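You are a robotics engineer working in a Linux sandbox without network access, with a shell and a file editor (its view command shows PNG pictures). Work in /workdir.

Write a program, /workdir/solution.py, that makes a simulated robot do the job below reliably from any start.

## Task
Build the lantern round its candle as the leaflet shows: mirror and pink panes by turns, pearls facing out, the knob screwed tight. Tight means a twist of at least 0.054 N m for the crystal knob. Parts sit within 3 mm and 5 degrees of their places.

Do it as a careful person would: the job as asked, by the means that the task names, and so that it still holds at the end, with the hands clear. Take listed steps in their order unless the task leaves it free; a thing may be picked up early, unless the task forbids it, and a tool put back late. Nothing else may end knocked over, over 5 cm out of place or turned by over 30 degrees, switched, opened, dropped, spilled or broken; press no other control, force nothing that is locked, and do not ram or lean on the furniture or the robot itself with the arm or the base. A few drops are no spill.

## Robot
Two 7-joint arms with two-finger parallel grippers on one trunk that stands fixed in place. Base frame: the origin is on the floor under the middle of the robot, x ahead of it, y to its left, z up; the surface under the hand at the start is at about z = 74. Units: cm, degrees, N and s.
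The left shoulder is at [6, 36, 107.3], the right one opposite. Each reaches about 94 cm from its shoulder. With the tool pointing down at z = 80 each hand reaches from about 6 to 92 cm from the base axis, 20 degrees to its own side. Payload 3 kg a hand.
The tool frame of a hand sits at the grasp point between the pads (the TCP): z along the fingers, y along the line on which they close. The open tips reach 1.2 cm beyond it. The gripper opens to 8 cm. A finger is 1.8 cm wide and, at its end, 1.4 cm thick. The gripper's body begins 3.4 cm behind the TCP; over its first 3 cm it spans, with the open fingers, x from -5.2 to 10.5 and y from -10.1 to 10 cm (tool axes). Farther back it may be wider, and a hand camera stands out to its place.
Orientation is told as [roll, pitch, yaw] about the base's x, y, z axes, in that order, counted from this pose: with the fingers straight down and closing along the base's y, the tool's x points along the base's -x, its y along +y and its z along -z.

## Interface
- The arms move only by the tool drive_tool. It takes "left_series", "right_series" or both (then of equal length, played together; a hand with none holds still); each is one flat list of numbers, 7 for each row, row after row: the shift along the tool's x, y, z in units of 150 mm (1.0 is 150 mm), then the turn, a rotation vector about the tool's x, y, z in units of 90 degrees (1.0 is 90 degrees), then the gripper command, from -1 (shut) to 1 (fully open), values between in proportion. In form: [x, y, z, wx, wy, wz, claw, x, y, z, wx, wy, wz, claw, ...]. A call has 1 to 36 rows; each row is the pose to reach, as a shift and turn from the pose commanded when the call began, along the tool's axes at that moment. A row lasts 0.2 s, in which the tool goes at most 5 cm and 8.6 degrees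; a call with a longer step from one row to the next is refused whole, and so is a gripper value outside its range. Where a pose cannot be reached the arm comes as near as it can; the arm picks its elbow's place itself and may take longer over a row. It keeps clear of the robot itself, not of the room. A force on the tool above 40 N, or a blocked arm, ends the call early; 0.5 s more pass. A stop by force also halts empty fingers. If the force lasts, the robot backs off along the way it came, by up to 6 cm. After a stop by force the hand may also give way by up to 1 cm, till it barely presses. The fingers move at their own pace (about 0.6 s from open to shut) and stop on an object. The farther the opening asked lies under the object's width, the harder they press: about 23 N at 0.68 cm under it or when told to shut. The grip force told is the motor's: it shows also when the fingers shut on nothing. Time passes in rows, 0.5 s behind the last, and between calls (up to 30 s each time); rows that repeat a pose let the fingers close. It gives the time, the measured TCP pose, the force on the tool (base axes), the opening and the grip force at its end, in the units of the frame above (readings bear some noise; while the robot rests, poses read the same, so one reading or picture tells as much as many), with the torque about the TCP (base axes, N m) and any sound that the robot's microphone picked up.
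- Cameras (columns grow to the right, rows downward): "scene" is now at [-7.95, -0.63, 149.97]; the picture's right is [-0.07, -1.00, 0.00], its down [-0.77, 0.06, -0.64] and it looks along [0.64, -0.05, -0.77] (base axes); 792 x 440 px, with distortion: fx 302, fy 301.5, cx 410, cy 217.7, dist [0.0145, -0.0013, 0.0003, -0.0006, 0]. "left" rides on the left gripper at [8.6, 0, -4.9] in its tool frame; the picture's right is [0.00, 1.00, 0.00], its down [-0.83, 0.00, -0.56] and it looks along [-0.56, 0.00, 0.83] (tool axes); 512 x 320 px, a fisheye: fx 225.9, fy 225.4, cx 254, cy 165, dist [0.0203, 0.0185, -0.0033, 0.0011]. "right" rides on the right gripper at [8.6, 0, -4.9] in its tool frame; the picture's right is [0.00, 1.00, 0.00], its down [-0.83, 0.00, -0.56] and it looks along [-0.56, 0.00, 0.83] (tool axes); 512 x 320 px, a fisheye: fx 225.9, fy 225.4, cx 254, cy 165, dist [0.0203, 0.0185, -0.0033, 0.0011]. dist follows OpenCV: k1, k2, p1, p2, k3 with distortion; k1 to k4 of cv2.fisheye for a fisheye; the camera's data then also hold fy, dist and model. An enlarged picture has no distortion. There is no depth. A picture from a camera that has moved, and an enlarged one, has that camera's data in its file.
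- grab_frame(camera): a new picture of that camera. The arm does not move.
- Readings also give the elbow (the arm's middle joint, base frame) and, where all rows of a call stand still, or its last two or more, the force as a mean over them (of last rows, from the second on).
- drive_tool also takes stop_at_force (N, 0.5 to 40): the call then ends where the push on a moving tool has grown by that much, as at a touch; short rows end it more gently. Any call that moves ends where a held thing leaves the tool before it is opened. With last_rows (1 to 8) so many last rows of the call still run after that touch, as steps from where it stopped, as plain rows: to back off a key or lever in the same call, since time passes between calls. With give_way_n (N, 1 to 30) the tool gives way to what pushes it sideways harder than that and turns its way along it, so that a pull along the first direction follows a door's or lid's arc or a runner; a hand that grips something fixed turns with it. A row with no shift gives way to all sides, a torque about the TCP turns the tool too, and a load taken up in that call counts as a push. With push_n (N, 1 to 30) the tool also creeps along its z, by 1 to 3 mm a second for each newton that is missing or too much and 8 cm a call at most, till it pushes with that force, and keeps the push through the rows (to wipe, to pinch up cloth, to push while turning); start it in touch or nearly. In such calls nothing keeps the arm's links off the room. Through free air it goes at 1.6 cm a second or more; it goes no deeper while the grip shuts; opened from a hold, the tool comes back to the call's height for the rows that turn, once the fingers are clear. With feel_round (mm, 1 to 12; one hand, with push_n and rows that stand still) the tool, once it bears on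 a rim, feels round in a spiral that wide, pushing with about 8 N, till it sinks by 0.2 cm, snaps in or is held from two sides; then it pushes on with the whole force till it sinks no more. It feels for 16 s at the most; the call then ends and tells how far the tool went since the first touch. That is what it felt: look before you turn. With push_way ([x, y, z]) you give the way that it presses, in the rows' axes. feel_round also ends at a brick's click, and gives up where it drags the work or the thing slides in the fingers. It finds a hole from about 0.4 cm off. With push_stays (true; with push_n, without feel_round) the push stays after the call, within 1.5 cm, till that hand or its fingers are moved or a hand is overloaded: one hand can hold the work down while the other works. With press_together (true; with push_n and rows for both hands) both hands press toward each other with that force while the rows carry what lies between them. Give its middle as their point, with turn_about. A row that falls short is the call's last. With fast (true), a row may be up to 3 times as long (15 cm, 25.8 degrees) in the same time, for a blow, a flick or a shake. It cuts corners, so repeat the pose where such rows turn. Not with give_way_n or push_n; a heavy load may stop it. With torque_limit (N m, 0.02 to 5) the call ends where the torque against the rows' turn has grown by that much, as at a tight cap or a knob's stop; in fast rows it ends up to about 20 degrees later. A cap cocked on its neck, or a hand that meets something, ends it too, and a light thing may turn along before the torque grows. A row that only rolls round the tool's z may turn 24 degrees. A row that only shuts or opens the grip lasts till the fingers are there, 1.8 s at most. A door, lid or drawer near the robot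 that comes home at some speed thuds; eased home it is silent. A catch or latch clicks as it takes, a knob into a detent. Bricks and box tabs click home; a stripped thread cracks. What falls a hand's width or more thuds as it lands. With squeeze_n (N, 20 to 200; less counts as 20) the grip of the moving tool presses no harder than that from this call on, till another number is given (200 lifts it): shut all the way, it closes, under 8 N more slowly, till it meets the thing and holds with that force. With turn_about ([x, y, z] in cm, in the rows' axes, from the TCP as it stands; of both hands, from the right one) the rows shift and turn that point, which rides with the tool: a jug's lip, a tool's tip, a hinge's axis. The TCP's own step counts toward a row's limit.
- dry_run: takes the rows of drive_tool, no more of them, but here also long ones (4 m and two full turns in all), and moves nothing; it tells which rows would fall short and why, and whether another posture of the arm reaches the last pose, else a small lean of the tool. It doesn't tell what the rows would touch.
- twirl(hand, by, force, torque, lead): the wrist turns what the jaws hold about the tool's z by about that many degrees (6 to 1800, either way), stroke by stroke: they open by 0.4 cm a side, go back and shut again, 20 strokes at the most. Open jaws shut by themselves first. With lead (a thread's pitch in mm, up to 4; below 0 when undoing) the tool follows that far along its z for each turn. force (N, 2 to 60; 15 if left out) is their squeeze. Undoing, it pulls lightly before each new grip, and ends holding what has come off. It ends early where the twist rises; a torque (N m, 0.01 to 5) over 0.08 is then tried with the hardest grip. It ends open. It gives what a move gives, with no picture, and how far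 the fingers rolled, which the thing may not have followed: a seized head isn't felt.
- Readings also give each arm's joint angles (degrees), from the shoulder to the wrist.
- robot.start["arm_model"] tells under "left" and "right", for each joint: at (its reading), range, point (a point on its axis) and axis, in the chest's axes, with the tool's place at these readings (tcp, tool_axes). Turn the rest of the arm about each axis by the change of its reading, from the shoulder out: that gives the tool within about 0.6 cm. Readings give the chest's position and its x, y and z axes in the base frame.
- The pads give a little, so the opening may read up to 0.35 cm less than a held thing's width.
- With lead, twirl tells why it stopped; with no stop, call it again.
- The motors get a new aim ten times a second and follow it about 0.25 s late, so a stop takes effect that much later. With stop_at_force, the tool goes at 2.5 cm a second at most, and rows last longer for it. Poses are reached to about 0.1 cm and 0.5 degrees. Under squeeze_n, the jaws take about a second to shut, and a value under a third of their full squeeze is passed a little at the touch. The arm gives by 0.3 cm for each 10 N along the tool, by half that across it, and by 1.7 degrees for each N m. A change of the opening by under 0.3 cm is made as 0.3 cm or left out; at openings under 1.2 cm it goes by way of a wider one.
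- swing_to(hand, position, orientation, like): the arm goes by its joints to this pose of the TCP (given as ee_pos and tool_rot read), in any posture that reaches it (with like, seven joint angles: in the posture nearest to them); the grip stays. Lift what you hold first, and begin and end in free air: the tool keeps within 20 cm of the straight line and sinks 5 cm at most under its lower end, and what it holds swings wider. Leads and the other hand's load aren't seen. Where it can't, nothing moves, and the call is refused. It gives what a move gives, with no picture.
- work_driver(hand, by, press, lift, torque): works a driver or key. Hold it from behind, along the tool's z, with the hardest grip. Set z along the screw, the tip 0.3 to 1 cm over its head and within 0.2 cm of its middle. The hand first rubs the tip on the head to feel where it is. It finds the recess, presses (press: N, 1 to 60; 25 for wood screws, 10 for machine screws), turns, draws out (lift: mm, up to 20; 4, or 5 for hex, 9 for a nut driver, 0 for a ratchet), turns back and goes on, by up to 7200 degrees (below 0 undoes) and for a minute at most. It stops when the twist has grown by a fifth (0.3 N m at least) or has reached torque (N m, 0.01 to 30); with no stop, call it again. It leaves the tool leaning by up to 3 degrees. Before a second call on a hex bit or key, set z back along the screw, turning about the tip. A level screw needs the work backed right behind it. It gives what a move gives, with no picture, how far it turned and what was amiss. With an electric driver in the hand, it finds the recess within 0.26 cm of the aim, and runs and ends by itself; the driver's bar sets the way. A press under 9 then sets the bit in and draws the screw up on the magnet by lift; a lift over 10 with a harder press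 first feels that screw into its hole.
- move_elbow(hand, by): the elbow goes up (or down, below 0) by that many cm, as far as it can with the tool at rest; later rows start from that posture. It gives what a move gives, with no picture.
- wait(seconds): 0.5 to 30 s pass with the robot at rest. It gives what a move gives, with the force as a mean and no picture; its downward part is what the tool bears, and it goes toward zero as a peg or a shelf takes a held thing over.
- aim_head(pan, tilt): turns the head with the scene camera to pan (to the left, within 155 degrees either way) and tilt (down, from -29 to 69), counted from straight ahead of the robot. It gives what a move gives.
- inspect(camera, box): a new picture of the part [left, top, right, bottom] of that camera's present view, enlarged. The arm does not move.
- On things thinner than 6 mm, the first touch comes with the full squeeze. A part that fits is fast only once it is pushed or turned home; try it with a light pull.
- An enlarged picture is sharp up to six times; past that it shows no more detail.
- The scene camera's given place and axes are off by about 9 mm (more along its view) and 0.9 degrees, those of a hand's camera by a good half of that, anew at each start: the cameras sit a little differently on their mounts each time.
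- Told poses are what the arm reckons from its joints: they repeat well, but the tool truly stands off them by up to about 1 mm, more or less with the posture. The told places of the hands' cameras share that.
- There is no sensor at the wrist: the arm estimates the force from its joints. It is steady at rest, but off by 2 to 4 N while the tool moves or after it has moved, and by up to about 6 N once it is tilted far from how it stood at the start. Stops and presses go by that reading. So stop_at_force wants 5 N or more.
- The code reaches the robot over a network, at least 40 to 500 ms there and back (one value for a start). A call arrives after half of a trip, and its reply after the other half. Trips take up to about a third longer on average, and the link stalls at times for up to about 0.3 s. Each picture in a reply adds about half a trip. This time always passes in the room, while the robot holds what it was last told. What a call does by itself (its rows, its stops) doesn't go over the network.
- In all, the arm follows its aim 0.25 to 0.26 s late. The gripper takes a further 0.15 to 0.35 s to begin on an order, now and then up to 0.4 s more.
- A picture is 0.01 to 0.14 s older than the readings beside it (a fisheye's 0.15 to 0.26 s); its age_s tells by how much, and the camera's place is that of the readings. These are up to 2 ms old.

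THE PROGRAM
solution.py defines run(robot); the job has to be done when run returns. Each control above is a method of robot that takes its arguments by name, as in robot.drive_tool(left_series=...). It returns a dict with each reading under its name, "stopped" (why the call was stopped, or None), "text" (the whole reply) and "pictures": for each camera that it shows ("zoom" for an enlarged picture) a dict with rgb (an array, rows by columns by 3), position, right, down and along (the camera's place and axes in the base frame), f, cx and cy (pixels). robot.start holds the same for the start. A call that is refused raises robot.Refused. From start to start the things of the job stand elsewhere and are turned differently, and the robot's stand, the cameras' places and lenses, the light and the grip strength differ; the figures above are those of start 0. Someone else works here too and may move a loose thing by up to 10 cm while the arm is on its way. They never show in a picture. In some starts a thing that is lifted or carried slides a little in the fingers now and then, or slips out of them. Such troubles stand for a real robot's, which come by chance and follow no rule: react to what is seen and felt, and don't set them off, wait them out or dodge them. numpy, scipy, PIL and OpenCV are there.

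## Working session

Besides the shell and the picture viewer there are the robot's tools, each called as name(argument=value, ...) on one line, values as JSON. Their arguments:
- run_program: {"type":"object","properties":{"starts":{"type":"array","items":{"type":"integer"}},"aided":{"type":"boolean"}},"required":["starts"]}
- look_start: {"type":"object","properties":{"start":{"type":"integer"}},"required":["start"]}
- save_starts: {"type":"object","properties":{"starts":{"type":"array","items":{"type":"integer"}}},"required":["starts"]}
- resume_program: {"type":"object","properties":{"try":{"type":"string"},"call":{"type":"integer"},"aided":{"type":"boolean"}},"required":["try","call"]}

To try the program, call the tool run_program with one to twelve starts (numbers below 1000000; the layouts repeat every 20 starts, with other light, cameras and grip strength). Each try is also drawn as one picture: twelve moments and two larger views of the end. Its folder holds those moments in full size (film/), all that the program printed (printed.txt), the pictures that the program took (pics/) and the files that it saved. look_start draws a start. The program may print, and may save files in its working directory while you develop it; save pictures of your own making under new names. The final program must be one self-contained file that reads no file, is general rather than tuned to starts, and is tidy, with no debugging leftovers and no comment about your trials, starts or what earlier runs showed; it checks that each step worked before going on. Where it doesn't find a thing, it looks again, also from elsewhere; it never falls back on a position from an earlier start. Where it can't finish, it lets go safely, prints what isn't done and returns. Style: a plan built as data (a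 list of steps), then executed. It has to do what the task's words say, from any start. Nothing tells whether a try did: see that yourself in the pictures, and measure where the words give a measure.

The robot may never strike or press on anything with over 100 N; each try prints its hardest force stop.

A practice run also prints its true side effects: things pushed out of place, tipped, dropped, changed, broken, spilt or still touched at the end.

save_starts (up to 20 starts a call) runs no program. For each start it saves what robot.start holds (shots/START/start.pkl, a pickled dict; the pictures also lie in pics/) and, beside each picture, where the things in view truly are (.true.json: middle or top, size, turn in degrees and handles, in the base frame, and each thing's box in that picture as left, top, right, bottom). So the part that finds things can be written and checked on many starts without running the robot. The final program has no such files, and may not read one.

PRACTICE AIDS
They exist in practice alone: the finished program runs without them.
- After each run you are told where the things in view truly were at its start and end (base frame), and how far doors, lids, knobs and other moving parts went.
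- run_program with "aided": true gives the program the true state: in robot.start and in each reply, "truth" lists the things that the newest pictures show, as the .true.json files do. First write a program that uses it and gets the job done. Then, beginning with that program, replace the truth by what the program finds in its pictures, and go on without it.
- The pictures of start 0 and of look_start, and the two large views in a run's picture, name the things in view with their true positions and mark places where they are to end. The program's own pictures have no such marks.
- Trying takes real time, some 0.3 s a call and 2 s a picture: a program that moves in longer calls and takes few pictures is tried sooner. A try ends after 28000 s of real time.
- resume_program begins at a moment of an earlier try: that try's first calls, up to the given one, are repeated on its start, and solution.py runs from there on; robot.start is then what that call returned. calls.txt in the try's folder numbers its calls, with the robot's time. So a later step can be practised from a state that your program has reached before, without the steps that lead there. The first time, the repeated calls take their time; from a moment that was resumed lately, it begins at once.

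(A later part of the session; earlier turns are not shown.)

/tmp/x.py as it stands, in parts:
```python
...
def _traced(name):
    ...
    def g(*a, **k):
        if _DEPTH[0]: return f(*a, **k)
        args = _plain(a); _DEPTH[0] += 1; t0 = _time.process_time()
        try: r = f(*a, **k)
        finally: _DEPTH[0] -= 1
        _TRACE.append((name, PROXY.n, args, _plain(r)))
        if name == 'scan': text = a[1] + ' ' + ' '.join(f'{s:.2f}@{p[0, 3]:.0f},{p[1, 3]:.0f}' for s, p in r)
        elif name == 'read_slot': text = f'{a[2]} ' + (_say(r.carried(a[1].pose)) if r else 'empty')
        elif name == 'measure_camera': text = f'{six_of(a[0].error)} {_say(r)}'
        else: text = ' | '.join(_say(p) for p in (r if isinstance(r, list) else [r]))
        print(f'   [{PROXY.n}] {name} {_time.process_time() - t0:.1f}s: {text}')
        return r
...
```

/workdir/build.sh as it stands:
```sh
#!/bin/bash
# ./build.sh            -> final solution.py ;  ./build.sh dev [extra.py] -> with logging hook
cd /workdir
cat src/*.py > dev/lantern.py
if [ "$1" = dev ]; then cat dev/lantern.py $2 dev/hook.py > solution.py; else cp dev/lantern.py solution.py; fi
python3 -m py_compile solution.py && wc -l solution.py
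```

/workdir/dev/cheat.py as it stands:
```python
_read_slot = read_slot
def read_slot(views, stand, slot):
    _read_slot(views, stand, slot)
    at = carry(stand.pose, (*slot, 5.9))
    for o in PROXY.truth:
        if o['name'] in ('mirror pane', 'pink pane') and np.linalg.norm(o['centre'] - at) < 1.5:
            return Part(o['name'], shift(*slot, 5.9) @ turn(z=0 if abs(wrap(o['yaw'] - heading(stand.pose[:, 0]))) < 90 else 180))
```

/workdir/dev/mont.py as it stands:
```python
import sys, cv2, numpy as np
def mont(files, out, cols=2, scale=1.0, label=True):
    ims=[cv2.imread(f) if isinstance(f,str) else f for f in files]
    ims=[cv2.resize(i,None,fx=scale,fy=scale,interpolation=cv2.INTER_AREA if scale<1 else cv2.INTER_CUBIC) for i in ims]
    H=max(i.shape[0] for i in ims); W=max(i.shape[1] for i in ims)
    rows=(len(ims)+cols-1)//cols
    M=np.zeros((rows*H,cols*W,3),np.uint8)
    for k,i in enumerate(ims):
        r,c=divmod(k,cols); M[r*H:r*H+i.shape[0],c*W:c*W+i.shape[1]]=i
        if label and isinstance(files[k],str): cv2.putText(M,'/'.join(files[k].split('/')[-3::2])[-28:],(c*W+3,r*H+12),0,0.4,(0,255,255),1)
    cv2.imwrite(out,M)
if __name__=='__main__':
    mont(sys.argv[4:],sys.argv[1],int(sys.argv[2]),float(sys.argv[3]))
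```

```bash
cd /workdir && sed -n 1,330p src/5_job.py
```

```text
# ------------------------------------------------------------------ the job

CRUISE = 24.0           # height over the table at which the fingers cross it
SIGHT = 35.0            # from a hand's camera to what it looks for
AROUND = 13.0           # how far round a place one look searches
KNOB_SEAT = shift(z=BOSS_TOP + KNOB_FOOT)       # on the roof, screwed down
THREAD, THREAD_PITCH = 0.6, 0.1                 # how far the knob screws down, in all and in one turn
TIGHT = 0.054           # N m
# Wrist turns (from the middle of its range, toward straight ahead) and pitches for measuring a camera.
CAMERA_POSES = [(90, -20), (45, 0), (0, -20), (0, 18), (-80, 10)]
# The share of its edges that has to show before a thing counts as seen.
ENOUGH = {"frame": 0.55, "stand": 0.62, "candle": 0.58, "roof": 0.58, "knob": 0.55, "mirror pane": 0.55,
          "pink pane": 0.45}


@dataclass(frozen=True)
class Handling:
    """How one kind of part is taken and put in."""
    grips: list         # tool poses in the part's own frame
    period: int         # it looks the same after a turn by this much
    width: float        # between the pads
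    gap: float          # the opening with which the fingers come down round it
    sway: tuple         # how far it may hang off its grip, along and about its own axes
    slide: float        # how far it can slide down and still be held
    hover: float        # height over its seat at which it is measured
    seated: float       # it is home when it stops no higher than this over its seat


PANE = Handling([tool_at((0, 0, 3.7), yaw, pitch) for yaw, pitch in product((0, 180), (0, 14, -14))],
                360, 0.3, 2.5, (0.3, 0.1, 0.3, 1, 3, 1), 2.8, 13.5, 0.5)
HANDLING = {
    "candle": Handling([tool_at((0, 0, 6.05), 0)], 15, 4.45, 6.5, (0.3, 0.15, 0.3, 1, 3, 0), 2.2, 13.0, 0.25),
    "mirror pane": PANE, "pink pane": PANE,
    "roof": Handling([tool_at((0, 0, 3.55), 0)], 60, 2.8, 5.0, (0.4, 0.15, 0.3, 2, 6, 2), 1.2, 9.0, 0.3),
    "knob": Handling([tool_at((0, 0, 0.1), 0)], 15, 2.7, 4.6, (0.3, 0.15, 0.3, 4, 4, 0), 0.8, 2.2, 0.2),
}
# A lying knob is gripped high to be moved, and aslant to be stood up; both in a level frame at its ball.
HIGH_GRIPS = [tool_at((0, 0, 0.75), yaw) for yaw in (0, 180)]
SLANT_GRIP = tool_at((0, 0, 0), 180, -22) @ shift(z=-0.45)
STOOD_LEAN = 6.0        # the knob is let go leaning this much, so that the palm stays off the table


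class Job:
    def __init__(self, robot):
        self.link = Link(robot)
        self.hands = [Hand(self.link, side) for side in ("left", "right")]
        self.level = TABLE
        self.things = {}        # kind -> the part on the table, as a hand's camera last saw it
        self.leads = {}         # kind -> the place to look first for a part that is not among them
        self.clearing = None    # the place that the candle has left free
        self.fitter = None      # the hand that has lowered a part which is not yet known to sit

    # ---- keeping track

    @property
    def frame(self):
        return self.things["frame"]

    @property
    def cruise(self):
        return self.level + CRUISE

    def other(self, hand):
        return self.hands[hand is self.hands[0]]

    def loaded(self):
        return next((hand for hand in self.hands if hand.load), None)

    def hand_for(self, place):
        """The hand on that side of the lantern."""
        return self.hands[int(place[1] < (self.frame.place[1] if "frame" in self.things else 0))]

    def others(self, kind):
        return [part for part in self.things.values() if part.kind != kind]

    def forget(self, kind):
        if kind in self.things:
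            self.leads[kind] = self.things.pop(kind).place

    def effort(self, hand, tool, near):
        """What speaks against a tool pose: the arm stretched, the wrist far turned, the hand near some parts."""
        strain = hand.strain(tool)
        stretch = max(hand.stretch(tool), hand.stretch(lifted(tool, self.cruise)))
        allowed = WRIST_RANGE - 6 + min(10, -stretch / 2)       # a bent arm can help by swinging its elbow
        room = min(part.room(carry(tool, HAND_HULL)) for part in near)
        return (100 * max(0, stretch + 3) ** 2 + strain ** 2 / 100 + 30 * max(0, strain - allowed) ** 2
                + 6 * max(0, 8 - room) ** 2 + 5000 * (room < 0.2 or stretch > -0.3))

    # ---- looking

    def park(self, hand):
        if not hand.load:
            hand.gap = FULL_OPENING
        hand.travel(tool_at((42, hand.sign * 50, self.level + 34), 0), self.cruise, leeway=5)

    def make_room(self, hand, place, within=34):
        if span(place_of(self.other(hand).tool), place) < within:
            self.park(self.other(hand))

    def look(self, hand, points):
        return hand.look(points, [solid for each in self.hands for solid in each.solids()])

    def look_from(self, hand, part, turned, pitch=0.0, distance=SIGHT, margin=2.0):
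        """A picture of a part from above, with the wrist turned so far from the middle of its range."""
        target = part.hull().mean(0)
        self.make_room(hand, target)
        yaw = hand.easy_yaw(target) + hand.sign * turned
        hand.gap = FULL_OPENING
        hand.travel(hand.viewpoint(target, distance, yaw, pitch), self.cruise - 1, rest=1, leeway=5)
        return self.look(hand, part.hull(margin))

    def sightings(self, kinds):
        """For each kind, the places where the head's camera sees its like, the best first."""
        for hand in self.hands:
            self.park(hand)
        self.link.call("aim_head", pan=-3, tilt=50)
        picture = self.link.call("grab_frame", camera="scene")["pictures"]["scene"]
        camera, found = Camera("scene", picture), {kind: [] for kind in kinds}
        for y in np.linspace(*WORK_Y, 7)[1::2]:
            tile = list(product(WORK_X, (y - 32, y + 32), (self.level, self.level + 12)))
            reply = self.link.call("inspect", camera="scene", box=camera.box(camera_pose(picture), tile))
            view, middle = View(reply["pictures"]["zoom"], camera), np.array([np.mean(WORK_X), y, self.level])
            for kind in kinds:
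                found[kind] += scan(view, kind, middle, (30, 21), solids_of(self.others(kind)))
        return {kind: [place_of(pose) for pose in likeliest(found[kind])] for kind in kinds}

    def places_to_look(self, kind):
        """Where a thing was last seen, then where the head sees its like, then all over the table."""
        yield self.things[kind].place if kind in self.things else self.leads[kind]
        yield from self.sightings([kind])[kind]
        yield from product((38, 62), range(-44, 45, 22))

    def examine(self, hand, kind, place):
        """Look round a place; returns the thing if closer pictures bear it out."""
        screens, middle = solids_of(self.others(kind)), np.array([*place[:2], self.level])
        wide = self.look_from(hand, Part(kind, shift(*middle) @ SHAPES[kind].rests[0]), 70, margin=AROUND)
        for pose in likeliest(scan(wide, kind, middle, AROUND, screens), 2):
            guess = Part(kind, pose)
            if all(span(guess.place, part.place) > 0.7 * part.shape.radius for part in self.others(kind)):
                views = [self.look_from(hand, guess, turned) for turned in ([70] if hand.camera.doubt else [70, -10])]
                part = identify(views, kind, (*guess.place[:2], self.level), screens)
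                if part.share >= ENOUGH[kind]:
                    return part
        return None

    def find(self, kind, hand=None):
        for place in self.places_to_look(kind):
            free = self.other(self.loaded()) if self.loaded() else self.hand_for(place)
            part = self.examine(hand or free, kind, place)
            if part:
                self.things[kind] = part
                return part
        raise Trouble(f"the {kind} is nowhere to be seen")

    def number_sides(self, yaw, riders=()):
        """Turn the frame's own axes by whole sides, till x points as near to a heading as can be."""
        sides = round(wrap(yaw - heading(self.frame.pose[:, 0])) / 60)
        self.things["frame"] = replace(self.frame, pose=self.frame.pose @ turn(z=60 * sides), riders=riders)

    def watch(self, hand, seat):
        """Put a hand beside the lantern, where its camera sees the face of a part on that seat."""
        face = (self.frame.pose @ seat)[:3, 1] * (span(place_of(seat), 0) > 1)
        yaw = max(-hand.sign * np.arange(45, 106, 15),
                  key=lambda yaw: abs(face @ toward(yaw)) - 0.005 * abs(abs(yaw) - 75))
        pose = hand.viewpoint(self.frame.place + 12 * Z, 41, yaw, -26, 34)
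        if apart(pose, hand.tool)[0] > 1.5:
            hand.gap = FULL_OPENING
            hand.travel(pose, self.cruise, rest=1, leeway=5)

    def measure(self, hand, base, part):
        """Fit a part and what it goes on to pictures from both hands."""
        under = base.hull(1) if base.kind == "frame" else carry(base.pose, drum(6, 0, 5))
        lower = np.minimum(part.hull(0.5), (np.inf, np.inf, hand.tool[2, 3] - 1))
        views = [self.look(hand, under), self.look(hand, lower), self.look(self.other(hand), np.r_[under, part.hull(1)])]
        if hand.load:
            part = replace(part, pose=hand.tool @ hand.load.pose)
        elif part.kind == "roof":       # once it is on, it hides most of the frame
            return fit_pair(views, part, base.loosened(0.2, (0, 0, 1)))[::-1]
        return fit_pair(views, base.loosened(0.8, (0.1, 0 if base.kind == "frame" else 2, 5)), part)

    # ---- taking and putting

    def choose(self, parts, grips, goals):
        """The easiest hand, part and grip for taking one of some parts to one of some poses.

        The part comes back turned, by its symmetry, to suit the grip.
        """
        about = [replace(part, riders=()) for thing in self.things.values() for part in (thing, *thing.cargo())]

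        def cost(hand, part, grip):
            near = [other for other in about if apart(other.pose, part.pose)[0] > 1]
            ends = self.effort(hand, part.pose @ grip, near) + min(self.effort(hand, goal @ grip, near) for goal in goals)
            lean, crossed = 180 - tilt_of(part.pose @ grip), hand is not self.hand_for(part.place)
            return ends + 15 * lean + 400 * crossed - 5 * span(part.place, self.other(hand).shoulder)

        turned = [replace(part, pose=part.pose @ turn(z=yaw)) for part in parts
                  for yaw in range(0, 360, HANDLING[part.kind].period if tilt_of(part.pose) < 45 else 360)]
        return min(product(self.hands, turned, grips), key=lambda option: cost(*option))

    def take(self, parts, goals, grips=None, guide=None):
        """Grip one of some like parts and lift it; returns the hand.

        The guide is the thing on the table by which the last correction is made: the part or its stand.
        """
        way = HANDLING[parts[0].kind]
        hand, part, grip = self.choose(parts, grips or way.grips, goals)
        guide = guide or part
        tool = between(guide.pose, part.pose @ grip)
        self.make_room(hand, part.place)
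        hand.travel(lifted(part.pose @ grip, self.cruise), self.cruise, leeway=2)
        hand.gap = way.gap
        self.forget(guide.kind)
        for _ in range(3):
            hand.move(shift(z=4.5) @ guide.pose @ tool, rest=1)
            slack = (0, guide.shape.slack[1] / 4, guide.shape.slack[2])
            seen = home_in([self.look(hand, guide.hull(2))], guide.loosened(1.5, slack),
                           solids_of(self.others(guide.kind)))
            if seen.share < ENOUGH[guide.kind]:
                raise Trouble(f"the {guide.kind} is no longer where it was")
            moved, guide = apart(guide.pose @ tool, seen.pose @ tool)[0], seen
            if moved < 0.4:
                break
        hand.move(shift(z=3.5) @ guide.pose @ tool, pace=1)
        if hand.feel(guide.pose @ tool, 0.3) > 0.5:
            raise Trouble(f"the fingers met something over the {part.kind}")
        hand.fingers(0)
        hand.source = hand.tool
        hand.load = Part(part.kind, between(hand.source, guide.pose @ tool @ np.linalg.inv(grip)))
        self.check_grip(hand)
        hand.move(shift(z=3) @ hand.aim, pace=1.5)
        self.check_grip(hand)
        if guide.riders:
            left = [rider for rider in guide.riders if span(place_of(rider.pose), place_of(tool)) > 1]
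            self.things[guide.kind] = replace(guide, riders=tuple(left))
        return hand

    @staticmethod
    def check_grip(hand):
        width = HANDLING[hand.load.kind].width
        if not max(0.1, width - 0.35) < hand.opening < width + 0.3:
            kind, hand.load = hand.load.kind, None
            raise Trouble(f"the {kind} is not held as it should be")

    @staticmethod
    def release(hand):
        """Open a little and draw the fingers off."""
        hand.fingers(hand.opening + 1.3)
        hand.load = None
        hand.move(hand.aim @ shift(z=-3.5), pace=1.5)

    def put_down(self, hand, tool):
        """Set the load down on the table with the tool at about this pose."""
        clear = min(span(place_of(pose), self.frame.place) for pose in (hand.tool, tool)) > 21
        low = clear and hand.load.kind == "knob"
        hand.travel(shift(z=3) @ tool, tool[2, 3] + 5 if low else self.cruise)
        hand.feel(shift(z=-0.3) @ tool, 0.5, pace=0.3)
        self.release(hand)

    def base_for(self, kind):
        return next(part for part in self.frame.cargo() if part.kind == "roof") if kind == "knob" else self.frame

    def measure_load(self, hand, base):
        way, load = HANDLING[hand.load.kind], hand.load
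        hand.load = replace(load, pose=load.pose @ shift(z=-way.slide / 2))
        doubt = np.add(way.sway, (0, 0, way.slide / 2, 0, 0, 0))
        try:
            base, held = self.measure(hand, base, replace(hand.load.carried(hand.tool), doubt=doubt))
        finally:
            hand.load = load
        if base.kind == "frame":
            self.things["frame"] = base
        if base.share < ENOUGH[base.kind]:
            raise Trouble(f"the {base.kind} is no longer where it was")
        if held.share < ENOUGH[held.kind]:
            raise Trouble(f"the {held.kind} does not hang in the fingers as it should")
        return base, held

    def insert(self, hand, seats):
        """Measure the load over one of its seats, lower it there and let go."""
        kind, way, gripped = hand.load.kind, HANDLING[hand.load.kind], np.linalg.inv(hand.load.pose)
        base = self.base_for(kind)
        deepest = min((self.frame.pose @ seat @ gripped for seat in seats), key=hand.strain)
        seat = between(base.pose, deepest @ hand.load.pose)
        self.make_room(hand, base.place, within=21)
        hand.travel(shift(z=way.hover) @ deepest, self.cruise, rest=1)
        self.check_grip(hand)
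        self.watch(self.other(hand), seats[0])
        for _ in range(4):
            self.check_grip(hand)
            base, held = self.measure_load(hand, base)
            goal = base.pose @ seat @ between(held.pose, hand.tool)
            over = lifted(goal, hand.tool[2, 3])
            off, lean = apart(over, hand.tool)
            hand.move(over, pace=1, rest=1)
            if off < 0.35 and lean < 2:
                break
        else:
            raise Trouble(f"the {kind} does not keep still over its place")
        self.fitter = hand
        beyond = max(0, goal[2, 3] - deepest[2, 3]) + 0.4
        high = hand.feel(shift(z=-beyond) @ goal, beyond + way.seated, pace=0.3 if kind == "knob" else 0.5) - beyond
        self.check_grip(hand)
        if high > way.seated:
            raise Trouble(f"the {kind} stuck {high:.1f} cm over its place")
        self.release(hand)

    def sits(self, kind, seat):
        """Whether the cameras show a part on its seat."""
        hand, pose = self.fitter, self.frame.pose @ seat
        hand.move(lifted(hand.aim, max(pose[2, 3] + SHAPES[kind].high + 7, self.cruise - 2)), rest=1)
        base = self.base_for(kind)
        seen, part = self.measure(hand, base, Part(kind, pose, (0.3, 0.3, 0.8, 2, 2, 0)))
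        off, lean = apart(between(seen.pose, part.pose), between(base.pose, pose))
        return part.share >= ENOUGH[kind] and off < 0.3 and lean < 5

    def build_in(self, kind, seats, fetch):
        """Fetch a part, put it on one of its seats (in the frame's own frame) and see that it sits."""
        last = self.frame
        if last.share < ENOUGH["frame"]:
            self.find("frame")
            self.number_sides(heading(last.pose[:, 0]), last.riders)
        if self.loaded() or not (self.fitter and self.sits(kind, seats[0])):
            self.fitter = None
            self.insert(self.loaded() or fetch([self.frame.pose @ seat for seat in seats]), seats)
            if not self.sits(kind, seats[0]):
                raise Trouble(f"the {kind} does not show in its place")
        self.things["frame"] = replace(self.frame, riders=(*self.frame.riders, Part(kind, seats[0])))
        self.fitter = None

    # ---- the steps
```

```bash
cd /workdir && sed -n '331,$p' src/5_job.py
```

```text
    def survey(self):
        for kind, places in self.sightings(("frame", "stand", "candle", "roof")).items():
            self.leads[kind] = places[0]

    def calibrate(self, side):
        hand = next(hand for hand in self.hands if hand.side == side)
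        frame, views, frames = self.find("frame", hand), [], []
        for turned, pitch in CAMERA_POSES:
            view = self.look_from(hand, frame, turned, pitch, distance=29, margin=3)
            seen = home_in([view], frame.loosened(0.5, (0.5, 2, 3)))
            if seen.share >= ENOUGH["frame"]:
                views, frames = views + [view], frames + [seen]
        if len(views) < 4:
            raise Trouble("too few pictures show the frame")
        level_doubt = 0.3 if self.other(hand).camera.doubt else 0.02
        frame = measure_camera(hand.camera, views, frames, self.level, level_doubt)
        if min(borne_out(view, frame) for view in views) < ENOUGH["frame"] - 0.1:
            hand.camera.error = np.eye(4)
            raise Trouble("the pictures of the frame disagree")
        self.things["frame"], self.level, hand.camera.doubt = frame, frame.place[2], 0
        self.number_sides(heading(frame.place - self.hand_for(self.leads["stand"]).shoulder) - 30)

    def fit_candle(self):
        def fetch(goals):
            candle = self.find("candle")
            if self.clearing is None:
                self.clearing = self.leads["knob"] = candle.place
            return self.take([candle], goals)
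        self.build_in("candle", [shift(z=FLOOR) @ turn(z=yaw) for yaw in range(0, 360, 60)], fetch)

    def read_stand(self):
        """Find the stand and tell for each slot what pane is in it, and which way its pearls face."""
        stand = self.find("stand")
        self.forget("stand")
        hand = self.hand_for(stand.place)
        along = wrap(heading(stand.pose[:, 0]) - hand.easy_yaw(stand.place), 180) * hand.sign
        views = [self.look_from(hand, stand, along + turned, distance=33) for turned in (-35, 0, 35)]
        stand = home_in(views, stand.loosened(0.4))
        if stand.share < ENOUGH["stand"]:
            raise Trouble("the stand is no longer where it was")
        panes = [read_slot(views, stand, slot) for slot in STAND_SLOTS]
        self.things["stand"] = replace(stand, riders=tuple(pane for pane in panes if pane))

    def fit_pane(self, kind, side):
        def panes():
            return [pane for pane in self.things["stand"].cargo() if pane.kind == kind] if "stand" in self.things else []

        def fetch(goals):
            if not panes():
                self.read_stand()
            if not panes():
                raise Trouble(f"no {kind} is left in the stand")
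            return self.take(panes(), goals, guide=self.things["stand"])

        seat = turn(z=30 + 60 * side) @ shift(GROOVE, 0, FLOOR + PANE_HEIGHT / 2) @ turn(z=90)
        self.build_in(kind, [seat], fetch)

    def fit_roof(self):
        seats = [shift(z=ROOF_LEVEL) @ turn(z=yaw) for yaw in range(0, 360, 60)]
        self.build_in("roof", seats, lambda goals: self.take([self.find("roof")], goals))

    def upright_knob(self):
        """Find the knob; a lying one is laid ready on the clearing and stood up there."""
        hand, lying = self.hand_for(self.clearing), turn(y=KNOB_LEAN)
        standing = turn(y=STOOD_LEAN - KNOB_LEAN) @ SLANT_GRIP

        def stood(yaw):
            return shift(*self.clearing + (KNOB_FOOT + 0.05) * Z) @ turn(z=yaw) @ standing

        ball, near = self.clearing + 1.3 * Z, self.others("knob")
        best = min(range(0, 360, 10), key=lambda yaw: self.effort(hand, stood(yaw), near)
                   + self.effort(hand, shift(*ball) @ turn(z=yaw) @ SLANT_GRIP, near))
        ready = shift(*ball) @ turn(z=best) @ lying
        for _ in range(5):
            knob = self.find("knob")
            if tilt_of(knob.pose) < 45:
                return knob
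            off, turned = apart(knob.pose, ready)
            if off < 2 and turned < 30:
                hand = self.take([knob], [knob.pose], [between(lying, SLANT_GRIP)])
                self.put_down(hand, stood(heading(knob.pose[:, 2])))
            else:
                hand = self.take([knob], [ready], [between(lying, grip) for grip in HIGH_GRIPS])
                self.put_down(hand, ready @ np.linalg.inv(hand.load.pose))
            self.leads["knob"] = self.clearing
        raise Trouble("the knob does not stay upright")

    def fit_knob(self):
        seats = [shift(z=ROOF_LEVEL + THREAD) @ KNOB_SEAT @ turn(z=yaw) for yaw in range(0, 360, 30)]
        self.build_in("knob", seats, lambda goals: self.take([self.upright_knob()], goals))

    def knob_height(self, hand):
        """Measure from above the knob on its stud; returns the roof and how far the knob is from its seat."""
        roof = self.base_for("knob")
        place = carry(roof.pose, place_of(KNOB_SEAT))
        hand.travel(tool_at(place + 4.5 * Z, hand.easy_yaw(place)), self.cruise - 1.5, rest=1)
        halfway = Part("knob", roof.pose @ KNOB_SEAT @ shift(z=THREAD / 2), (0.2, 0.2, 0.7, 3, 3, 0))
        roof, knob = self.measure(hand, roof, halfway)
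        if roof.share < ENOUGH["roof"] or knob.share < ENOUGH["knob"]:
            raise Trouble("the knob does not show on its stud")
        return roof, between(roof.pose @ KNOB_SEAT, knob.pose)[2, 3]

    def tighten(self):
        hand = min(self.hands, key=lambda hand: span(place_of(hand.tool), self.frame.place))
        hand.gap, stopped = HANDLING["knob"].gap, False
        for _ in range(8):
            roof, height = self.knob_height(hand)
            tool = placed(hand.aim, carry(roof.pose @ KNOB_SEAT, (0, 0, height + 0.1)))
            if hand.feel(tool, 0.3) > 0.5:
                raise Trouble("the fingers met something over the knob")
            if stopped and height < 0.2 and self.resists(hand):
                return
            reply = self.link.call("twirl", hand=hand.side, by=1200, force=15, torque=1.3 * TIGHT,
                                   lead=10 * THREAD_PITCH)
            hand.aim, stopped = hand.tool, bool(reply["stopped"])
            hand.fingers(HANDLING["knob"].gap)
        raise Trouble("the knob does not come tight")

    @staticmethod
    def resists(hand):
        """Try the knob with a slow turn; whether it stands more than the twist that counts as tight."""
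        hand.fingers(0)
        held = hand.opening > HANDLING["knob"].width - 0.5
        reply = hand.drive([hand.aim @ turn(z=angle) for angle in np.arange(0.5, 12, 0.5)], torque_limit=1.6 * TIGHT)
        hand.fingers(HANDLING["knob"].gap)
        return held and "torque" in (reply["stopped"] or "")

    def clear(self):
        for hand in self.hands:
            self.park(hand)

    # ---- when a step fails

    def recover(self):
        """Get both hands up into free air; one without a sound grip opens first."""
        for hand in self.hands:
            hand.aim = hand.tool
            try:
                if hand.load:
                    self.check_grip(hand)
            except Trouble as trouble:
                print(f"  {trouble}")
            try:
                if not hand.load and hand.gap == 0:
                    hand.fingers(hand.opening + 1.4)
                if hand.aim[2, 3] < self.cruise - 3:
                    hand.move(lifted(hand.aim, self.cruise), pace=2, leeway=5)
            except Trouble as trouble:
                print(f"  {trouble}")

    def give_up(self):
        """Put back what is held and take the hands away."""
        try:
            if self.loaded():
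                self.put_down(self.loaded(), self.loaded().source)
            self.clear()
        except Trouble as trouble:
            print(f"  {trouble}")


@dataclass(frozen=True)
class Step:
    text: str
    action: object
    arguments: tuple = ()
    tries: int = 5


PLAN = [
    Step("look the table over", Job.survey),
    Step("measure how the right camera sits", Job.calibrate, ("right",), 3),
    Step("measure how the left camera sits", Job.calibrate, ("left",), 3),
    Step("stand the candle in the ring", Job.fit_candle),
    # Side 0 is the farthest from the arm by the stand. The far sides come first, while there is a choice of panes.
    *(Step(f"slide a mirror pane into side {side}", Job.fit_pane, ("mirror pane", side)) for side in (1, 5, 3)),
    *(Step(f"slide a pink pane into side {side}", Job.fit_pane, ("pink pane", side)) for side in (0, 2, 4)),
    Step("put the roof on", Job.fit_roof),
    Step("set the knob on the stud", Job.fit_knob),
    Step("screw the knob tight", Job.tighten, (), 3),
    Step("take the hands away", Job.clear),
]


def perform(job, step):
    """Try a step till it has worked; returns whether it has."""
    for _ in range(step.tries):
        try:
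            step.action(job, *step.arguments)
            return True
        except Trouble as trouble:
            print(f"  {step.text}: {trouble}")
            job.recover()
    return False


def run(robot):
    job = Job(robot)
    for index, step in enumerate(PLAN):
        if not perform(job, step):
            job.give_up()
            print("Not done: " + "; ".join(step.text for step in PLAN[index:]))
            return
        print(f"Done: {step.text}")
```

```bash
cd /workdir && cat dev/hook.py && cat dev/tools.py && cat layouts.txt | head -60 && sed -n 1,40p dev/mock.py
```

```text
# ================= development hook
import pickle as _pickle, time as _time, traceback as _tb
_run = run
_LOG = []
class _Proxy:
    def __init__(s, r): s._r = r; s.start = r.start; s.Refused = r.Refused; s.n = 0; s.truth = r.start.get('truth')
    def __getattr__(s, name):
        f = getattr(s._r, name)
        def g(**kw):
            s.n += 1
            r = f(**kw)
            q = {k: v for k, v in r.items() if k != 'pictures'}
            q['pictures'] = {c: {k: (cv2.imencode('.png', v)[1] if k == 'rgb' else v) for k, v in p.items()} for c, p in r.get('pictures', {}).items()}
            _LOG.append((name, kw, q))
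            if r.get('truth'): s.truth = r['truth']
            if r.get('stopped') and 'as much as was asked' not in r['stopped']: print(f'   [{s.n}] stopped:', r['stopped'])
            extra = [l for l in r.get('text', '').split('\n') if l and not l.startswith(('time_s', 'left_', 'right_', 'chest', 'head pan', 'left joints allow', 'right joints allow', 'taken')) and 'an f, cx' not in l and 'mean' not in l and l != r.get('stopped')]
            if extra and name != 'dry_run': print(f'   [{s.n}] {name}:', ' | '.join(extra)[:400])
            return r
        return g
PROXY = None
def run(robot):
    global PROXY
    np.set_printoptions(precision=2, suppress=True, linewidth=170)
    PROXY = _Proxy(robot)
    import sys; _out = sys.stdout; sys.stdout = open('out.txt', 'w', buffering=1)
    try:
        _run(PROXY)
    except Exception:
        print(_tb.format_exc())
    finally:
        _pickle.dump((dict(robot.start), _LOG), open('log.pkl', 'wb')); _pickle.dump(globals().get('_TRACE'), open('trace.pkl', 'wb'))
import sys,pickle,glob,time; sys.path.insert(0,'/workdir/dev')
import numpy as np, cv2
from lantern import *
from mont import mont
np.set_printoptions(precision=2,suppress=True,linewidth=170)
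def load(run):
    d=glob.glob(f'/workdir/runs/{run}*')[0]
    start,log=pickle.load(open(d+'/log.pkl','rb'))
    for n,kw,r in log:
        for p in r['pictures'].values(): p['rgb']=cv2.imdecode(p['rgb'],1)
    return start,log
def overlay(view,items,s=1.0,text=''):
    im=cv2.resize(view.rgb[...,::-1],None,fx=s,fy=s,interpolation=cv2.INTER_CUBIC if s>=1 else cv2.INTER_AREA)
    for k,(shape,pose) in enumerate(items):
        for a in view.pixels(view.outline(shape,pose)[1]):
            if np.abs(a).max()<5000: cv2.circle(im,(int(((a[0]+.5)*s-.5)*16),int(((a[1]+.5)*s-.5)*16)),13,[(0,0,255),(0,255,0),(255,0,0),(255,0,255)][k%4],-1,cv2.LINE_AA,4)
    cv2.putText(im,text,(3,13),0,.45,(0,255,255),1)
    return im
def tpose(truth,name):
    o=[o for o in truth if name in o['name']][0]; return o

class Trace:
    def __init__(s,run):
        s.dir=glob.glob(f'/workdir/runs/{run}*')[0]
        s.start,s.log=pickle.load(open(s.dir+'/log.pkl','rb')); s.items=pickle.load(open(s.dir+'/trace.pkl','rb'))
    def pic(s,n):
        p=dict(s.log[n-1][2]['pictures']['zoom']); p['rgb']=cv2.imdecode(p['rgb'],1); return p
    def make(s,o,cams=None):
        cams={} if cams is None else cams
        if isinstance(o,dict) and o.get('t')=='View':
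            if o['name'] not in cams:
                c=cams[o['name']]=Camera(o['name'],s.start['pictures'][o['name']]); c.error=o['error'].copy(); c.doubt=o['doubt']
            v=View(s.pic(o['n']),cams[o['name']],o['screens']); v.n=o['n']; return v
        if isinstance(o,dict) and o.get('t')=='Camera':
            c=cams[o['name']]=Camera(o['name'],s.start['pictures'][o['name']]); c.error=o['error'].copy(); return c
        if isinstance(o,dict) and o.get('t')=='Part': return Part(o['kind'],o['pose'].copy(),o['doubt'],s.make(o['riders']),o['share'],o['count'])
        if isinstance(o,(list,tuple)): return type(o)(s.make(x,cams) for x in o)
        return o
    def calls(s,name): return [n for f,n,a,r in s.items if f==name]
    def get(s,name,n):
        f,n,a,r=[i for i in s.items if i[0]==name and i[1]==n][0]; return s.make(a),s.make(r)
    def truth(s,n):
        for k in range(n,0,-1):
            if s.log[k-1][2].get('truth'): return s.log[k-1][2]['truth']
_src=open('/workdir/dev/trace.py').read(); exec(_src[_src.index('_NAMES ='):_src.index('def _say')])
def say(p,truth):
    e=_err(p,truth); return f'{p.kind} {p.share:.2f}/{p.count}'+(f' err {e[0][0]:.2f} {e[0][1]:.2f} {e[0][2]:.2f} yaw {e[1]:.1f} tilt {e[2]:.1f}/{e[3]}' if e else '')
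err=_err
--- 0 [49.91, 18.64, 104.92] [63.66, -25.54, 106.82] [-4.2, 50.4]
   lantern frame [57.9, -9.0, 79.0] [13.9, 12.0, 10.0] -22.0 0 [74.0, 84.0]
   pillar candle [43.4, -28.9, 79.3] [4.5, 4.5, 8.7] -86.0 0 [75.0, 83.7]
   mirror pane [53.5, 18.3, 79.9] [4.6, 0.7, 10.6] -112.0 0 [74.6, 85.2]
   pink pane [50.5, 10.9, 79.9] [4.6, 0.7, 10.6] -112.0 0 [74.6, 85.2]
   mirror pane [48.0, 20.6, 79.9] [4.6, 0.7, 10.6] -112.0 0 [74.6, 85.2]
   pink pane [44.9, 13.2, 79.9] [4.6, 0.7, 10.6] -112.0 0 [74.6, 85.2]
   mirror pane [42.4, 22.9, 79.9] [4.6, 0.7, 10.6] -112.0 0 [74.6, 85.2]
   pink pane [39.4, 15.5, 79.9] [4.6, 0.7, 10.6] -112.0 0 [74.6, 85.2]
   lantern roof [57.1, -26.7, 78.8] [13.6, 11.8, 7.7] -14.0 0 [75.0, 82.7]
   crystal knob [43.5, -40.8, 76.2] [2.7, 2.8, 3.7] 44.0 80 [74.6, 77.9]
   pane stand [46.6, 16.8, 75.3] [16.0, 18.0, 2.6] -112.0 0 [74.0, 76.6]
   roof stand [51.2, -32.3, 74.9] [17.0, 24.0, 1.8] -86.0 0 [74.0, 75.8]
   lantern leaflet [85.4, 15.9, 87.3] [42.0, 19.3, 26.5] -77.0 0 [74.0, 100.5]
--- 1 [61.81, 30.46, 103.06] [51.02, -16.7, 108.36] [-2.2, 47.2]
   lantern frame [61.2, -2.5, 79.0] [13.9, 12.0, 10.0] 3.0 0 [74.0, 84.0]
   pillar candle [50.3, -23.0, 79.3] [4.5, 4.5, 8.7] -91.0 0 [75.0, 83.7]
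   mirror pane [60.1, 21.5, 79.9] [4.6, 0.7, 10.6] -95.0 0 [74.6, 85.2]
   pink pane [59.4, 13.5, 79.9] [4.6, 0.7, 10.6] -95.0 0 [74.6, 85.2]
   mirror pane [54.1, 22.0, 79.9] [4.6, 0.7, 10.6] -95.0 0 [74.6, 85.2]
   pink pane [53.4, 14.0, 79.9] [4.6, 0.7, 10.6] -95.0 0 [74.6, 85.2]
   mirror pane [48.1, 22.5, 79.9] [4.6, 0.7, 10.6] -95.0 0 [74.6, 85.2]
   pink pane [47.4, 14.5, 79.9] [4.6, 0.7, 10.6] -95.0 0 [74.6, 85.2]
   lantern roof [61.2, -20.6, 78.8] [13.6, 11.8, 7.7] -96.0 0 [75.0, 82.7]
   crystal knob [48.8, -32.4, 76.2] [2.7, 2.8, 3.7] -64.0 80 [74.6, 77.9]
   pane stand [53.9, 18.0, 75.3] [16.0, 18.0, 2.6] -95.0 0 [74.0, 76.6]
   lantern leaflet [90.6, 22.3, 87.3] [42.0, 19.3, 26.5] -90.0 0 [74.0, 100.5]
   roof stand [57.8, -27.1, 74.9] [17.0, 24.0, 1.8] -91.0 0 [74.0, 75.8]
--- 2 [48.31, 21.37, 107.9] [62.33, -23.05, 107.88] [-9.7, 50.8]
   lantern frame [48.9, -9.6, 79.0] [13.9, 12.0, 10.0] 160.0 0 [74.0, 84.0]
   pillar candle [43.1, -39.5, 79.3] [4.5, 4.5, 8.7] -74.0 0 [75.0, 83.7]
   mirror pane [51.8, 15.6, 79.9] [4.6, 0.7, 10.6] -92.0 0 [74.6, 85.2]
   pink pane [51.5, 7.6, 79.9] [4.6, 0.7, 10.6] -92.0 0 [74.6, 85.2]
   mirror pane [45.8, 15.9, 79.9] [4.6, 0.7, 10.6] -92.0 0 [74.6, 85.2]
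   pink pane [45.5, 7.9, 79.9] [4.6, 0.7, 10.6] -92.0 0 [74.6, 85.2]
   mirror pane [39.8, 16.1, 79.9] [4.6, 0.7, 10.6] -92.0 0 [74.6, 85.2]
   pink pane [39.6, 8.1, 79.9] [4.6, 0.7, 10.6] -92.0 0 [74.6, 85.2]
   lantern roof [56.9, -35.9, 78.8] [13.6, 11.8, 7.7] 2.0 0 [75.0, 82.7]
   crystal knob [46.8, -44.5, 76.2] [2.7, 2.8, 3.7] -163.0 80 [74.6, 77.9]
   pane stand [45.9, 11.9, 75.3] [16.0, 18.0, 2.6] -92.0 0 [74.0, 76.6]
   roof stand [51.4, -41.3, 74.9] [17.0, 24.0, 1.8] -74.0 0 [74.0, 75.8]
   lantern leaflet [84.7, 12.5, 87.3] [42.0, 19.3, 26.5] -100.0 0 [74.0, 100.5]
--- 3 [50.28, 33.22, 101.65] [48.2, -5.23, 101.52] [6.4, 49.2]
   lantern frame [59.0, 2.7, 79.0] [13.9, 12.0, 10.0] -115.0 0 [74.0, 84.0]
   pillar candle [52.8, -19.4, 79.3] [4.5, 4.5, 8.7] -7.0 0 [75.0, 83.7]
   mirror pane [62.9, 32.6, 79.9] [4.6, 0.7, 10.6] -78.0 0 [74.6, 85.2]
   pink pane [64.5, 24.7, 79.9] [4.6, 0.7, 10.6] -78.0 0 [74.6, 85.2]
   mirror pane [57.0, 31.3, 79.9] [4.6, 0.7, 10.6] -78.0 0 [74.6, 85.2]
   pink pane [58.7, 23.5, 79.9] [4.6, 0.7, 10.6] -78.0 0 [74.6, 85.2]
   mirror pane [51.1, 30.1, 79.9] [4.6, 0.7, 10.6] -78.0 0 [74.6, 85.2]
   pink pane [52.8, 22.2, 79.9] [4.6, 0.7, 10.6] -78.0 0 [74.6, 85.2]
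   lantern roof [65.3, -18.7, 78.8] [13.6, 11.8, 7.7] -29.0 0 [75.0, 82.7]
   crystal knob [48.7, -28.1, 76.2] [2.7, 2.8, 3.7] -45.0 80 [74.6, 77.9]
   pane stand [58.0, 27.4, 75.3] [16.0, 18.0, 2.6] -78.0 0 [74.0, 76.6]
   roof stand [57.8, -22.6, 74.9] [17.0, 24.0, 1.8] -92.0 0 [74.0, 75.8]
   lantern leaflet [90.4, 33.5, 87.3] [42.0, 19.3, 26.5] -82.0 0 [74.0, 100.5]
--- 4 [52.68, 33.03, 105.35] [56.73, -17.65, 104.68] [-6.5, 49.7]
   lantern frame [48.7, 1.1, 79.0] [13.9, 12.0, 10.0] 96.0 0 [74.0, 84.0]
   pillar candle [44.3, -23.8, 79.3] [4.5, 4.5, 8.7] 17.0 0 [75.0, 83.7]
   mirror pane [52.9, 26.9, 79.9] [4.6, 0.7, 10.6] -72.0 0 [74.6, 85.2]
"""Kinematic stand-in with wireframe pictures, for testing the program's logic."""
import sys, os, pickle, importlib.util, numpy as np, cv2
spec=importlib.util.spec_from_file_location('sol','/workdir/solution.py'); S=importlib.util.module_from_spec(spec); sys.modules['sol']=S; spec.loader.exec_module(S)
from sol import *
inv=np.linalg.inv
class Mock:
    class Refused(Exception): pass
    def __init__(s,k,events=()):
        st=pickle.load(open(f'/workdir/shots/{k}/start.pkl','rb')); s.st=st; s.events=dict(events); s.grips=0
        import json,glob
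        T=json.load(open(glob.glob(f'/workdir/shots/{k}/pics/*scene*.true.json')[0])); T={o['name']:o for o in T['things']}
        at=lambda n,z:shift(*T[n]['centre'][:2],z)@turn(z=T[n]['yaw'])
        s.parts=[Part('frame',at('lantern frame',74)),Part('stand',at('pane stand',74)),Part('candle',at('pillar candle',75)),Part('roof',at('lantern roof',77.8))]
        s.parts.append(Part('knob',at('crystal knob',76.3)@turn(z=180)@turn(y=80) if T['crystal knob']['tilt']>45 else at('crystal knob',77.35)))
        for x,y in STAND_SLOTS: s.parts.append(Part('mirror pane' if x<0 else 'pink pane',s.parts[1].pose@shift(x,y,5.9)))
        s.tool={};s.mount={};s.open={};s.held={};s.err={}
        rng=np.random.default_rng(k); s.rng=rng
        for h in ('left','right'):
            p=shift(*st[h+'_ee_pos']); p[:3,:3]=Rotation.from_euler('xyz',st[h+'_tool_rot'],degrees=True).as_matrix(); s.tool[h]=p@FINGERS_DOWN
            s.mount[h]=between(s.tool[h],camera_pose(st['pictures'][h])); s.open[h]=8.; s.held[h]=None; s.err[h]=nudge(rng.normal(size=6)*.35)
        s.err['scene']=nudge(rng.normal(size=6)*.5); s.turned=0
        s.start=dict(st,truth=s.truth())
    def truth(s):
        out=[]
        for p in s.parts:
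            out.append(dict(name=S._NAMES[p.kind],centre=carry(p.pose,S._MID[p.kind]),tilt=round(tilt_of(p.pose)),yaw=heading(p.pose[:,2])+180 if tilt_of(p.pose)>45 else heading(p.pose[:,0])))
        return out
    def reply(s,stopped=None):
        r=dict(stopped=stopped,text='',time_s=0,pictures={},truth=s.truth())
        for h,sg in (('left',1),('right',-1)):
            t=s.tool[h]; r[h+'_ee_pos']=place_of(t); r[h+'_tool_rot']=Rotation.from_matrix((t@FINGERS_DOWN)[:3,:3]).as_euler('xyz',degrees=True)
            r[h+'_opening']=s.open[h]; r[h+'_finger_force']=30 if s.held[h] else 0
            easy=heading(place_of(t)-[6,36*sg,0])-45*sg
            r[h+'_joint angles']=[0]*6+[-45+sg*wrap(yaw_and_lean(t)[0]-easy)]
        return r
    def rest(s,p):
        F=s.parts[0]; d=span(p.place,F.place)
        if d<7: return 74+{'candle':1.2,'roof':12,'knob':18.95}.get(p.kind,6.5)
        return {'candle':75,'roof':77.8,'knob':77.35 if tilt_of(p.pose)<45 else 76.3}.get(p.kind,79.9)
    def settle(s,p):
```

```bash
cd /workdir && python3 - <<'E'
import re
s=open('dev/trace.py').read()
s=s.replace("""text = a[1] + ' ' + ' '.join(f'{s:.2f}@{p[0, 3]:.0f},{p[1, 3]:.0f}' for s, p in r)""","""text = a[1] + ' ' + ' '.join(f'{s:.2f}@{p[0, 3]:.0f},{p[1, 3]:.0f}' for s, p in sorted(r, key=lambda i: -i[0])[:3])""")
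open('dev/trace.py','w').write(s)
E
cat dev/trace.py dev/cheat.py > /tmp/x.py; ./build.sh dev /tmp/x.py; (time timeout 500 python3 dev/mock.py 14 > /tmp/m14.log 2>&1) 2>&1 & (time timeout 500 python3 dev/mock.py 16 > /tmp/m16.log 2>&1) 2>&1; wait; tail -5 /tmp/m14.log /tmp/m16.log; grep -v '^   \[' /tmp/mock14/out.txt /tmp/mock16/out.txt
```

```text
1470 solution.py

real	0m49.888s
user	0m49.093s
sys	0m0.470s

real	0m50.034s
user	0m49.005s
sys	0m0.681s
/tmp/mock14/out.txt:Done: look the table over
/tmp/mock14/out.txt:Done: measure how the right camera sits
/tmp/mock14/out.txt:Done: measure how the left camera sits
/tmp/mock14/out.txt:Done: stand the candle in the ring
/tmp/mock14/out.txt:Done: slide a mirror pane into side 1
/tmp/mock14/out.txt:Done: slide a mirror pane into side 5
/tmp/mock14/out.txt:Done: slide a mirror pane into side 3
/tmp/mock14/out.txt:Done: slide a pink pane into side 0
/tmp/mock14/out.txt:Done: slide a pink pane into side 2
/tmp/mock14/out.txt:Done: slide a pink pane into side 4
/tmp/mock14/out.txt:Done: put the roof on
/tmp/mock14/out.txt:Done: set the knob on the stud
/tmp/mock14/out.txt:Done: screw the knob tight
/tmp/mock14/out.txt:Done: take the hands away
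/tmp/mock14/out.txt:candle [ -0.     0.     1.2   -0.01  -0.   -65.99]
/tmp/mock14/out.txt:roof [ -0.    -0.    12.     0.01   0.05 179.99]
/tmp/mock14/out.txt:knob [ -0.     0.    18.35   0.     0.   -12.  ]
/tmp/mock14/out.txt:mirror pane [  -4.16    2.4     6.5    -0.      0.   -120.02]
/tmp/mock14/out.txt:pink pane [ -4.16  -2.4    6.5    0.16   0.07 -60.05]
/tmp/mock14/out.txt:mirror pane [ 0.   -4.8   6.5   0.01 -0.   -0.05]
/tmp/mock14/out.txt:pink pane [  -0.      4.8     6.5     0.02    0.01 -179.99]
/tmp/mock14/out.txt:mirror pane [  4.16   2.4    6.5    0.02  -0.04 119.98]
/tmp/mock14/out.txt:pink pane [ 4.16 -2.4   6.5   0.05 -0.04 59.99]
/tmp/mock16/out.txt:Done: look the table over
/tmp/mock16/out.txt:Done: measure how the right camera sits
/tmp/mock16/out.txt:Done: measure how the left camera sits
/tmp/mock16/out.txt:Done: stand the candle in the ring
/tmp/mock16/out.txt:Done: slide a mirror pane into side 1
/tmp/mock16/out.txt:Done: slide a mirror pane into side 5
/tmp/mock16/out.txt:Done: slide a mirror pane into side 3
/tmp/mock16/out.txt:Done: slide a pink pane into side 0
/tmp/mock16/out.txt:Done: slide a pink pane into side 2
/tmp/mock16/out.txt:Done: slide a pink pane into side 4
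/tmp/mock16/out.txt:Done: put the roof on
/tmp/mock16/out.txt:Done: set the knob on the stud
/tmp/mock16/out.txt:Done: screw the knob tight
/tmp/mock16/out.txt:Done: take the hands away
/tmp/mock16/out.txt:candle [  0.     0.     1.2    0.02  -0.01 -86.  ]
/tmp/mock16/out.txt:roof [ 0.    0.   12.    0.   -0.   59.99]
/tmp/mock16/out.txt:knob [ 0.   -0.   18.35  0.    0.   17.  ]
/tmp/mock16/out.txt:mirror pane [  4.16   2.4    6.5    0.02   0.01 120.16]
/tmp/mock16/out.txt:pink pane [ -4.16  -2.4    6.5    0.02   0.01 -60.  ]
/tmp/mock16/out.txt:mirror pane [  -4.16    2.39    6.5    -0.16    0.17 -119.9 ]
/tmp/mock16/out.txt:pink pane [ 4.16 -2.41  6.5   0.04 -0.02 60.12]
/tmp/mock16/out.txt:mirror pane [ 0.   -4.8   6.5   0.   -0.    0.02]
/tmp/mock16/out.txt:pink pane [  -0.      4.8     6.5     0.02   -0.01 -179.99]tail: option used in invalid context -- 5
```

```bash
cd /workdir && ./build.sh dev dev/trace.py
```

```text
1463 solution.py
```

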